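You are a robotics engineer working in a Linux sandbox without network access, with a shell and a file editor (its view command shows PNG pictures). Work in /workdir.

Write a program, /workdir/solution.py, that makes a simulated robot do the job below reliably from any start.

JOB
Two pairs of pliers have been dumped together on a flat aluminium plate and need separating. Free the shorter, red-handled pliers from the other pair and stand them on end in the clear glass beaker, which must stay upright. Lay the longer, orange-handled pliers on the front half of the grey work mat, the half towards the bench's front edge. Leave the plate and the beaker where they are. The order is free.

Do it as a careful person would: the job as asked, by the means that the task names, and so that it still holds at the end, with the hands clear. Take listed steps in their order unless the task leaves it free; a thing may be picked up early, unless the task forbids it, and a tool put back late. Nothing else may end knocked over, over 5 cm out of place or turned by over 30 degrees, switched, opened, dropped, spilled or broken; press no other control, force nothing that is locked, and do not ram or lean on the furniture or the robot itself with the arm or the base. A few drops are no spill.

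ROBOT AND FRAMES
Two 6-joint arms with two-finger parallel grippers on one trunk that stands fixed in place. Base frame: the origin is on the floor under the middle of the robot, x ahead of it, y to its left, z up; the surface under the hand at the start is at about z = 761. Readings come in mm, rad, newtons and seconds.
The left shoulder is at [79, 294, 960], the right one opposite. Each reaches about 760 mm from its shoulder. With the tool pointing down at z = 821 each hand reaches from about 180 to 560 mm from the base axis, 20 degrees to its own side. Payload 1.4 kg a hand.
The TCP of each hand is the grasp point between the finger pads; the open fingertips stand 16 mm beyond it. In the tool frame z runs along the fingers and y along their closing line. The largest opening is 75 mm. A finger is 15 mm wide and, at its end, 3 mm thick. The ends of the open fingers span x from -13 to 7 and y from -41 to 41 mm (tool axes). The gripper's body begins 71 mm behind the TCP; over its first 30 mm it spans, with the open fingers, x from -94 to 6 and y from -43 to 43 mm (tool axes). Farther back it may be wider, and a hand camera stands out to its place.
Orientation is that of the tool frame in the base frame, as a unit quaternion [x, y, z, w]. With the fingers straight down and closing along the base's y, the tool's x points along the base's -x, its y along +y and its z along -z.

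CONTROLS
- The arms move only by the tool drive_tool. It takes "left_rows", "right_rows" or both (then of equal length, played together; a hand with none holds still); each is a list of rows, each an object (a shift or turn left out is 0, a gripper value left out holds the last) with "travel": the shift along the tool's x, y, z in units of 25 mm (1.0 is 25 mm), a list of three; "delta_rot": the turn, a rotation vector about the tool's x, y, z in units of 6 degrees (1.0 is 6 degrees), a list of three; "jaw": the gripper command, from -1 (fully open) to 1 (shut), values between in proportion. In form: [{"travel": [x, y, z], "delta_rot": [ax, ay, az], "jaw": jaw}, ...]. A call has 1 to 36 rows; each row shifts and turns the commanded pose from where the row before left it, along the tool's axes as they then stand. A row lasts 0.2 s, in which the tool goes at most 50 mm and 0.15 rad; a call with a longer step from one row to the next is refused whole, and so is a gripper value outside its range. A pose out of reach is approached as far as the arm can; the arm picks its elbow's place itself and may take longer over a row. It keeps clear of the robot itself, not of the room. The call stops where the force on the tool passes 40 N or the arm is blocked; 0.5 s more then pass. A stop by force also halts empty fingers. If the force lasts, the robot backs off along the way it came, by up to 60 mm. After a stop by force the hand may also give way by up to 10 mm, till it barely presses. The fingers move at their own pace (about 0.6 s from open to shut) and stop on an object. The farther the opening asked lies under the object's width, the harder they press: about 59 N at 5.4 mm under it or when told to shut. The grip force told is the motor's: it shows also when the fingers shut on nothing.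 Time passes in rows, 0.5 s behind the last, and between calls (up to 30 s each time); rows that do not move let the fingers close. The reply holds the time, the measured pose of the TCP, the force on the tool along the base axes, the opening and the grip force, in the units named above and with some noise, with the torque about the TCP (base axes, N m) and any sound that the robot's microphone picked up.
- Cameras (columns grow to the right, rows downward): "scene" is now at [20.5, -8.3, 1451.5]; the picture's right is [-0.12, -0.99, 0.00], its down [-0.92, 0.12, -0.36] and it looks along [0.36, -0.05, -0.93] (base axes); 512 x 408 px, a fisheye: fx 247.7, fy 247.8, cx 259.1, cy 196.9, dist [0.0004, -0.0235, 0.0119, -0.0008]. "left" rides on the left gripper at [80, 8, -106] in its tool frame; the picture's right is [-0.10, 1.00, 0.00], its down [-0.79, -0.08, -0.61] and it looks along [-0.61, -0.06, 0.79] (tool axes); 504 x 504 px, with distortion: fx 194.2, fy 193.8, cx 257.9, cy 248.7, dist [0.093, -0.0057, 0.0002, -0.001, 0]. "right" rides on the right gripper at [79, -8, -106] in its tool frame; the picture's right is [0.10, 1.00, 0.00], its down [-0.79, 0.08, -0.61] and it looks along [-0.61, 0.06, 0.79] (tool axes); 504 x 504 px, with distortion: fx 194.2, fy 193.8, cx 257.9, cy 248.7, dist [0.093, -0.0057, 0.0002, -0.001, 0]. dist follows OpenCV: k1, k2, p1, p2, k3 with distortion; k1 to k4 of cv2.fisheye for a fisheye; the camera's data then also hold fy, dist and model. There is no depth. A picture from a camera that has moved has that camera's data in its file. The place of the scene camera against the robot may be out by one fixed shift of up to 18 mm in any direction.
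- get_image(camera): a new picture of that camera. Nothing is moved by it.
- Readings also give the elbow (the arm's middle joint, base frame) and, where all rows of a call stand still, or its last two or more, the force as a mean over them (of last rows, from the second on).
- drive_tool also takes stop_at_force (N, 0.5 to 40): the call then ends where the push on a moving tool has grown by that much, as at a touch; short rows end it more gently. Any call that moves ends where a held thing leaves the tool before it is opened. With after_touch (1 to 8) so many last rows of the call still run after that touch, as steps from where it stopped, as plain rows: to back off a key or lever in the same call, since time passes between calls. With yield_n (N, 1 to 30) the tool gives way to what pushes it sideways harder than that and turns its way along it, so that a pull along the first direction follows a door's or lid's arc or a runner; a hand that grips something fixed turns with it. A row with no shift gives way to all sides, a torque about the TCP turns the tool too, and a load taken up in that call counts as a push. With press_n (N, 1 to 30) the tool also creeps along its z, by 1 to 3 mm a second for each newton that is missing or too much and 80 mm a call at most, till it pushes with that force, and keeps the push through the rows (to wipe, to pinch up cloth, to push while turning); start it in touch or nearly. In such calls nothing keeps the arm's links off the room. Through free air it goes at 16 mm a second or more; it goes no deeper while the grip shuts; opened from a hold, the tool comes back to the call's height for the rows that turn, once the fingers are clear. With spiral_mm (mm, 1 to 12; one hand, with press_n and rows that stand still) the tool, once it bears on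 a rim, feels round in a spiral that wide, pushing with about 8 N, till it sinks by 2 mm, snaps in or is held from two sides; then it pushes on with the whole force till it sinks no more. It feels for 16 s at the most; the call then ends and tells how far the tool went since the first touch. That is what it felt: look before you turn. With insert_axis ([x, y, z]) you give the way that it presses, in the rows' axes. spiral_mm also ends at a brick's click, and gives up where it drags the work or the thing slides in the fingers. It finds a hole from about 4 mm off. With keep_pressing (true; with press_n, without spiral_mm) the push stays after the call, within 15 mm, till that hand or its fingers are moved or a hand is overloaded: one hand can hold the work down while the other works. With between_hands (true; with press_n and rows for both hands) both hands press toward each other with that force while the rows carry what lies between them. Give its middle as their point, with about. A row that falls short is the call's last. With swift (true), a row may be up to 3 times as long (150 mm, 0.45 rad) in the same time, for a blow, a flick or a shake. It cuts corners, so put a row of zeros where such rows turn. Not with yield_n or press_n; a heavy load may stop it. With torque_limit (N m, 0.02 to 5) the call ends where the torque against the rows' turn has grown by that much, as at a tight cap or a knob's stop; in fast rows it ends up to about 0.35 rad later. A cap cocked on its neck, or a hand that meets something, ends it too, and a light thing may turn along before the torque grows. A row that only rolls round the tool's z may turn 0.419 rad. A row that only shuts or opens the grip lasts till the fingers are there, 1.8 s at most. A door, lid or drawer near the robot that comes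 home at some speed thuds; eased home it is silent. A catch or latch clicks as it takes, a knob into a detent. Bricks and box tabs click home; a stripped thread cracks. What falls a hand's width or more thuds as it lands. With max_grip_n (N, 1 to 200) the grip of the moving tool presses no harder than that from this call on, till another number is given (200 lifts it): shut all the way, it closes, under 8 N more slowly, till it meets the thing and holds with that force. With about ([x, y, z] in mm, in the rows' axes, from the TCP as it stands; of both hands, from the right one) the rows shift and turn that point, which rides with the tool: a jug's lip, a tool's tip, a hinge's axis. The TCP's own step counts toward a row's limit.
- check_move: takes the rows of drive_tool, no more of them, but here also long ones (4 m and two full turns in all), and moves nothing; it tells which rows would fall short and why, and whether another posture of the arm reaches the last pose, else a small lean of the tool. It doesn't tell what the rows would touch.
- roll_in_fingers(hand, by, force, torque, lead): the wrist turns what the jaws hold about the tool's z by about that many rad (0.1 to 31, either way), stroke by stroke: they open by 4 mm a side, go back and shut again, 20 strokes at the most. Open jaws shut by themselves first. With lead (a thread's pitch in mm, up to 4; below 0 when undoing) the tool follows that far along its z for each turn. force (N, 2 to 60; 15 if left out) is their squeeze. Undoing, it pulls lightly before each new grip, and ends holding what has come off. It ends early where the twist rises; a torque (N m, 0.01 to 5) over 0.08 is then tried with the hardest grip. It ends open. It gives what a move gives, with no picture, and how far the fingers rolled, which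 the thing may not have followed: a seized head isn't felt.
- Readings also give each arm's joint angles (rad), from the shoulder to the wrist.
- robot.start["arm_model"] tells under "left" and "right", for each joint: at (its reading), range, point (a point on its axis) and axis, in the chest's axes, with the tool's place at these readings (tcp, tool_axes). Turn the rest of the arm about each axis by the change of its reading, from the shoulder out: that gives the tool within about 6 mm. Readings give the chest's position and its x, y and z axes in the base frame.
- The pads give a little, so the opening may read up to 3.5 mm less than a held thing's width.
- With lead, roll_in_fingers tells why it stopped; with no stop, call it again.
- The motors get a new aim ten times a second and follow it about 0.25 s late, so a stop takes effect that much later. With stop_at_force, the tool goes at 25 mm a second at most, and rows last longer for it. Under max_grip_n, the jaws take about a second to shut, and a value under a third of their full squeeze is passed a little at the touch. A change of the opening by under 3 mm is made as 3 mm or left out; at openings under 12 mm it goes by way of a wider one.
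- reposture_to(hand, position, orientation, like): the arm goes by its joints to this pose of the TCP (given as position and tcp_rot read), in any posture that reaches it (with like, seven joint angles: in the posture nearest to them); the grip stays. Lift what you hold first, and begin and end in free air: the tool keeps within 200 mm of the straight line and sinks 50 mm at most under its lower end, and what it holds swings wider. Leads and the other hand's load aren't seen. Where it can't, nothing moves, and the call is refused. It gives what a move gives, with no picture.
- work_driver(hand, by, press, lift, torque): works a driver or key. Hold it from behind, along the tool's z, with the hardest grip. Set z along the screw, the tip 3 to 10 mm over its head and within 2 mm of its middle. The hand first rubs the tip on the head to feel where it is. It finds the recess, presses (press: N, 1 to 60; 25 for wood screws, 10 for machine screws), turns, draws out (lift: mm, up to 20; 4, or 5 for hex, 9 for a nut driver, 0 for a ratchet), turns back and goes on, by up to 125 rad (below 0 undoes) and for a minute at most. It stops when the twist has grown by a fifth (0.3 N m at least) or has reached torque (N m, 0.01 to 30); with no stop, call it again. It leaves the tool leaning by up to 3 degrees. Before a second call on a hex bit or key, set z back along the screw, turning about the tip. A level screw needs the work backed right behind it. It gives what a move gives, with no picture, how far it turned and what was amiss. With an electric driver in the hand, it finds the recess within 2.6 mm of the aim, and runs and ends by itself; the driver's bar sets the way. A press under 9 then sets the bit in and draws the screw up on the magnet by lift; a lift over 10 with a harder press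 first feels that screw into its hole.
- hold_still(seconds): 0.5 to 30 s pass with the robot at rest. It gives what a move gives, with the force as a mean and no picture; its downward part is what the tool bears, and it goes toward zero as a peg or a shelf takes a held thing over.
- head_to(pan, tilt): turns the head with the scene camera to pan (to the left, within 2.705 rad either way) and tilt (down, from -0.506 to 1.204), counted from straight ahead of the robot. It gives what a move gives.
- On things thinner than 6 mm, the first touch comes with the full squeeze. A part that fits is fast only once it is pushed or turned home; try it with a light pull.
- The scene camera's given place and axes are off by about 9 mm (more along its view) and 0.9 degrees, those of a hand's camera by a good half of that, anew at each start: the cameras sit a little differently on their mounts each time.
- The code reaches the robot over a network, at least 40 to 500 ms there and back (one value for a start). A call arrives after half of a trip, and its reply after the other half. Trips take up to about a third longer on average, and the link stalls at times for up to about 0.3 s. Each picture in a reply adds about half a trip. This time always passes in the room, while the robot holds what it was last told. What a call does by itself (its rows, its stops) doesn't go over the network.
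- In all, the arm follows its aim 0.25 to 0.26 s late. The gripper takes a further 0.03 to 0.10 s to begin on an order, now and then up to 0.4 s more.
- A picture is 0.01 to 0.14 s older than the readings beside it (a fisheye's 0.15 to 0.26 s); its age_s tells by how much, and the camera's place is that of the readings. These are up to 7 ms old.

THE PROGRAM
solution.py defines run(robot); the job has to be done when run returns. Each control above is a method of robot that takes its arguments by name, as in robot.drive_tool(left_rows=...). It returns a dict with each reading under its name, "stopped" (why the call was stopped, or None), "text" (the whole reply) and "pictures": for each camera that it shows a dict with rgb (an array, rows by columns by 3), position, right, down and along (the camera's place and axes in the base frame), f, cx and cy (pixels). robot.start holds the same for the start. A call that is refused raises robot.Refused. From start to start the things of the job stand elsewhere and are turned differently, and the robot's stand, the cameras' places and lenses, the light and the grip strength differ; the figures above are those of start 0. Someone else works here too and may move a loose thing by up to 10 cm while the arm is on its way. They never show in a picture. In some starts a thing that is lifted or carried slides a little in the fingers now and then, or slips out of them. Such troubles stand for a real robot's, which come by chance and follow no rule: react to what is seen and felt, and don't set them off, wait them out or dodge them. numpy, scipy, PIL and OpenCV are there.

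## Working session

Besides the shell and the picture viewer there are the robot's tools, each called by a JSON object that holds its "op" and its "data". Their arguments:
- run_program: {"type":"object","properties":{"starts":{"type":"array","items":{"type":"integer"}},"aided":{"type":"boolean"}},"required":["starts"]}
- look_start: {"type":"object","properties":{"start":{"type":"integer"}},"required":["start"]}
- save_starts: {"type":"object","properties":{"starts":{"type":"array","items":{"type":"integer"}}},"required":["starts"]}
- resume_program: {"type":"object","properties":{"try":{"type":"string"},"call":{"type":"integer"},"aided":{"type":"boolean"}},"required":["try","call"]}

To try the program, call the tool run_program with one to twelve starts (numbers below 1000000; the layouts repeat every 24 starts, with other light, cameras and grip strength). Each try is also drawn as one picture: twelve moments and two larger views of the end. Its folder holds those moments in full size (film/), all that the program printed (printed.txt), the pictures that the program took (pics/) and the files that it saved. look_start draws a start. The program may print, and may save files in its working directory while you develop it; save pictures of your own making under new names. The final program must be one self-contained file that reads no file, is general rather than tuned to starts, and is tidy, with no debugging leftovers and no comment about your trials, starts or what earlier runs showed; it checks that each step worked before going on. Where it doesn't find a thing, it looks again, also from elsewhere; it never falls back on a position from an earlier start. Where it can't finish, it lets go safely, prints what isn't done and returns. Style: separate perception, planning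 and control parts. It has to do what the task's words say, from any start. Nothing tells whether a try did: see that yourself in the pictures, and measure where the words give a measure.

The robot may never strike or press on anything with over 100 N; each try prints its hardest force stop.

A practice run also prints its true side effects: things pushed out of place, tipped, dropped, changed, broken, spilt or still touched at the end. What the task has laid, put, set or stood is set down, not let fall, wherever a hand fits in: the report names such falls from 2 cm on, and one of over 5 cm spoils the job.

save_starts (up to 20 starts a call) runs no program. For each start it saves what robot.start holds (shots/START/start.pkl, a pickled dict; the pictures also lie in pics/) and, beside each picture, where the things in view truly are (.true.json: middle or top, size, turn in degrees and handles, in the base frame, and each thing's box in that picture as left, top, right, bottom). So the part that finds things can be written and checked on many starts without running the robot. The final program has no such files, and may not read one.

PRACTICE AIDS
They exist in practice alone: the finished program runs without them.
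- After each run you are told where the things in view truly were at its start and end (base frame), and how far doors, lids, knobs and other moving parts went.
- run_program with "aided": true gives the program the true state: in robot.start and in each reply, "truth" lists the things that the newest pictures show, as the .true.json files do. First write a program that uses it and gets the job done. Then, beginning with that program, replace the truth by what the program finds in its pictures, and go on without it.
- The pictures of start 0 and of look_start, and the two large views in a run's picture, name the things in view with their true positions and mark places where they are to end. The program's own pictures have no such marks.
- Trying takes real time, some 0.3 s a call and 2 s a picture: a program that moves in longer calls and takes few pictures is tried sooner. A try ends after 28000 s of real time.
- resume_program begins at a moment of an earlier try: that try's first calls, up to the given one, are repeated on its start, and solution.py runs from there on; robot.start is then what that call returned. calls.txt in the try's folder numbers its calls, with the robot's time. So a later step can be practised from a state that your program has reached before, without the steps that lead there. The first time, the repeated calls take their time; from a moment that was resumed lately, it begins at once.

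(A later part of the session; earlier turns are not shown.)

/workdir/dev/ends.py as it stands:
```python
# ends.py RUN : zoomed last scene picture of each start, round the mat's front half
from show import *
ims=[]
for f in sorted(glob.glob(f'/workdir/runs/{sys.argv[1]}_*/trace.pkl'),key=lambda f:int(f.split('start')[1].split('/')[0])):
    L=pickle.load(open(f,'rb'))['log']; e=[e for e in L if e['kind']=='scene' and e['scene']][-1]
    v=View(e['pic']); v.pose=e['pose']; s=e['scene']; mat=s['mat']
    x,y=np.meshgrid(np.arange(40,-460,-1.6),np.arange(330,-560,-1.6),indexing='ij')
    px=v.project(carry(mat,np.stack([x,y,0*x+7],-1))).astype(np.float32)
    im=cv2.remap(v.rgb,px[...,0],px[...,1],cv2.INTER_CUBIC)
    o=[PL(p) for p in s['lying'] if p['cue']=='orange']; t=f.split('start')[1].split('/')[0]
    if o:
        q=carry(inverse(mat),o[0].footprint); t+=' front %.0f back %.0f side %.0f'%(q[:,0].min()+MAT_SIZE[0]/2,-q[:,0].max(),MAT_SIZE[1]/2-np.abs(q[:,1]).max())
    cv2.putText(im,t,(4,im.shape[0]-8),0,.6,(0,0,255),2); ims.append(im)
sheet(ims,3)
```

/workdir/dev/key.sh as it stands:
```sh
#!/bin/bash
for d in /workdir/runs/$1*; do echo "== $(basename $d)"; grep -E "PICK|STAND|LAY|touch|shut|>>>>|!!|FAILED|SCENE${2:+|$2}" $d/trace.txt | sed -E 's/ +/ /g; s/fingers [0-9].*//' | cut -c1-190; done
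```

```bash
cd /workdir; dev/key.sh 031_start55; dev/key.sh 031_start51; cd dev; python ends.py 031
```

```text
== 031_start55
 8.9 #3 SCENE plate [316.1 42.5] rim [ 269. -181.1] stands False {'orange': [319, 83, 775, -89, 0, 83], 'red': [326, 83, 787, -91, 1, 94]}
 8.9 PICK red ['handles', 'finish'] ('0.85', 'left', 12, 1, 30, -4.2, 75)
 17.7 PICK red ['handles', 'finish'] ('0.65', 'left', 4, 1, 30, -5.8, 75)
 36.1 shut 66.0 
 37.5 >>>> Setback: the fingers did not shut on the red pliers alone.
 48.5 #8 SCENE plate [316.2 42.3] rim [ 269.1 -181. ] stands False {'orange': [319, 82, 776, -89, 0, 78], 'red': [327, 83, 787, -92, 1, 94]}
 48.5 PICK red ['handles', 'finish'] ('0.70', 'left', 12, 1, 30, -4.8, 75)
 48.5 PICK red ['handles', 'put_aside'] ('0.90', 'left', 12, -1, 12, -4.7, 75)
 48.5 PICK red ['joint', 'put_aside'] ('0.60', 'left', 82, -1, 1, -4.5, 57)
 48.5 PICK red ['head', 'put_aside'] ('0.90', 'left', 96, -1, 1, -3.5, 55)
 62.8 #9 near FAILED 19/19 [316.1 76.8 775.9] [-89.6 -1. -0.6] splay 0.1
 62.8 PICK red ['handles', 'finish'] ('0.69', 'left', 4, 1, 25, -5.8, 75)
 62.8 PICK red ['handles', 'put_aside'] ('1.00', 'left', 12, -1, 25, -4.5, 75)
 62.8 PICK red ['joint', 'put_aside'] ('0.60', 'left', 82, -1, 5, -1.1, 57)
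 62.8 PICK red ['head', 'put_aside'] ('0.90', 'left', 96, -1, 5, 1.4, 55)
 88.5 shut 24.6 
 92.7 !! drive_tool stopped in row 3 (left hand): the held thing left the tool; the commanded pose is now the measured one | []
 92.7 >>>> Setback: the red pliers have slipped out of the fingers.
101.8 #13 SCENE plate [316. 42.4] rim [ 269.3 -181.1] stands False {'orange': [318, 82, 776, -89, 0, 78], 'red': [338, 77, 785, -93, 0, 93]}
101.8 PICK red ['handles', 'finish'] ('0.55', 'left', 12, 1, 25, -6.2, 75)
101.8 PICK red ['handles', 'put_aside'] ('0.55', 'left', 12, 1, 25, -6.2, 75)
101.8 PICK red ['joint', 'put_aside'] ('0.60', 'left', 82, -1, 1, -7.1, 57)
101.8 PICK red ['head', 'put_aside'] ('0.63', 'left', 96, -1, 1, -7.1, 55)
118.3 PICK red ['handles', 'finish'] ('0.40', 'left', -22, 1, 25, 0.0, 65)
118.3 PICK red ['handles', 'put_aside'] ('0.50', 'left', 30, -1, 20, -7.5, 75)
118.3 PICK red ['joint', 'put_aside'] ('0.60', 'left', 81, -1, 5, -6.6, 57)
118.3 PICK red ['head', 'put_aside'] ('0.63', 'left', 95, -1, 5, -6.6, 55)
144.2 shut 24.3 
148.4 !! drive_tool stopped in row 4 (left hand): the held thing left the tool; the commanded pose is now the measured one | []
148.4 >>>> Setback: the red pliers have slipped out of the fingers.
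157.5 #18 SCENE plate [316.1 42.1] rim [ 269.2 -181.2] stands False {'orange': [318, 83, 775, -91, 1, 84], 'red': [330, 66, 786, -97, 0, 88]}
157.5 PICK red ['handles', 'finish'] ('0.55', 'left', 12, 1, 25, -6.2, 75)
157.5 PICK red ['handles', 'put_aside'] ('0.55', 'left', 12, 1, 25, -6.2, 75)
157.5 PICK red ['joint', 'put_aside'] ('0.50', 'left', 82, -1, -9, -4.5, 58)
157.5 PICK red ['head', 'put_aside'] ('0.45', 'left', 96, -1, -9, -1.0, 56)
174.4 #19 near FAILED 24/23 [316.1 84.5 775.4] [-91.8 -1.3 -0.4] splay 0.5
174.4 PICK red ['handles', 'finish'] ('0.57', 'left', 12, 1, 25, -6.8, 75)
174.4 PICK red ['handles', 'put_aside'] ('0.73', 'left', 12, -1, 20, -7.0, 75)
174.4 PICK red ['joint', 'put_aside'] ('0.60', 'left', 81, -1, 5, 0.3, 57)
174.4 PICK red ['head', 'put_aside'] ('0.90', 'left', 95, -1, 5, 0.3, 55)
195.5 shut 24.6 
199.9 #23 held FAILED 10/25 change [ 17.4 -6.8 -39.8] [ -3.4 -27.2 -2.1] grip at [103.7 8.7 28.4] splay 0.5
199.9 LAY 1.02 (array([304., 289., 769.]), array([90., 0., 0.]))
233.4 touch True F 2.3 lowest z 761.0 ypr [90.2 1.1 -1.3] lag [1.1 5.1 2.5]
245.2 #28 SCENE plate [315.9 42.3] rim [ 268.8 -180.9] stands False {'orange': [317, 84, 775, -91, 0, 94], 'red': [305, 243, 768, 89, 0, 94]}
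245.2 PICK red ['handles', 'finish'] ('1.02', 'left', 12, 1, 25, 0.0, 75)
258.5 PICK red ['handles', 'finish'] ('1.02', 'left', 12, 1, 25, 0.0, 75)
267.2 #31 plate FAILED 5/15
272.4 #32 plate FAILED 7/13
282.0 touch True F 6.5 tips z 766.0 lag [ 0.3 1. 12.9]
283.7 shut 54.3 
288.0 STAND 1.07 -112 dip 31
319.3 touch True F 0.3 lowest z 762.3 ypr [-104. 88.3 -171. ] lag [-2. 3.5 -0.5]
336.4 #39 SCENE plate [316. 42.6] rim [ 269.2 -183.9] stands True {'orange': [315, 83, 775, -89, 0, 94]}
336.4 PICK orange ['handles', 'finish'] ('0.75', 'right', 50, 1, 0, 0.0, 74)
350.2 PICK orange ['handles', 'finish'] ('0.75', 'right', 50, 1, 0, 0.0, 74)
365.3 touch True F 5.0 tips z 771.5 lag [ 2.7 1.6 13.2]
367.0 shut 52.5 
371.3 LAY 0.75 (array([499.1, 77. , 775.7]), array([112., 0., -15.]))
407.0 touch True F 1.7 lowest z 772.9 ypr [112.2 -0.1 -16.6] lag [-5.5 -6.5 -4.8]
423.8 #49 SCENE plate [316.1 42.3] rim [ 269.9 -184.8] stands True {'orange': [523, 29, 769, 112, 0, 94]}
== 031_start51
 8.4 #3 SCENE plate [338.5 122.3] rim [ 335.1 -152.8] stands False {'orange': [341, 163, 775, -90, 0, 80], 'red': [349, 164, 787, -92, 1, 94]}
 8.4 PICK red ['handles', 'finish'] ('0.90', 'left', 12, 1, 30, -4.8, 75)
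 15.7 #4 near FAILED 23/20 [339.1 162.3 775.8] [-90.2 -1.5 -0.2] splay 0.1
 15.7 PICK red ['handles', 'finish'] ('1.02', 'left', 12, 1, 25, -4.5, 75)
 28.6 shut 53.8 
 32.4 #8 held FAILED 0/10 change [16. 2. 0.] [0. 0. 0.] grip at [-8.4 -8.2 24.4] splay 0.2
 32.4 STAND 1.03 -105 dip 25
 64.0 touch True F -0.2 lowest z 764.1 ypr [ -81.6 88.3 -155.8] lag [ 0.1 2. -0.4]
 79.2 #14 SCENE plate [338.5 122.1] rim [ 336.1 -156.7] stands True {'orange': [344, 163, 775, -91, 0, 94]}
 79.2 PICK orange ['handles', 'finish'] ('0.83', 'left', 50, 1, 12, 0.0, 75)
 92.4 PICK orange ['handles', 'finish'] ('0.85', 'left', 50, 1, 24, 0.0, 74)
 96.5 #16 near FAILED 23/70 [326.2 175.8 776.5] [-89.4 0. -0. ] splay -0.2
 96.5 >>>> Setback: the orange pliers are not where they were.
104.0 #17 SCENE plate [339.8 123.5] rim [ 336.2 -157. ] stands True {'orange': [374, 175, 776, -99, 0, 94]}
104.0 PICK orange ['handles', 'finish'] ('0.85', 'left', 50, 1, 0, 0.0, 74)
115.7 PICK orange ['handles', 'finish'] ('0.85', 'left', 50, 1, 0, 0.0, 74)
129.2 touch True F 8.4 tips z 771.1 lag [-2.8 -1.2 11.6]
131.2 shut 52.1 
135.0 LAY 0.85 (array([493.1, 146.6, 775.7]), array([ 96., 0., -15.]))
161.6 touch True F 5.3 lowest z 777.3 ypr [ 96.2 0.4 -15.7] lag [-10.7 2.7 7.3]
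175.9 #27 SCENE plate [340.1 123.3] rim [ 335.9 -156.8] stands True {'orange': [502, 117, 769, 97, 0, 94]}
```

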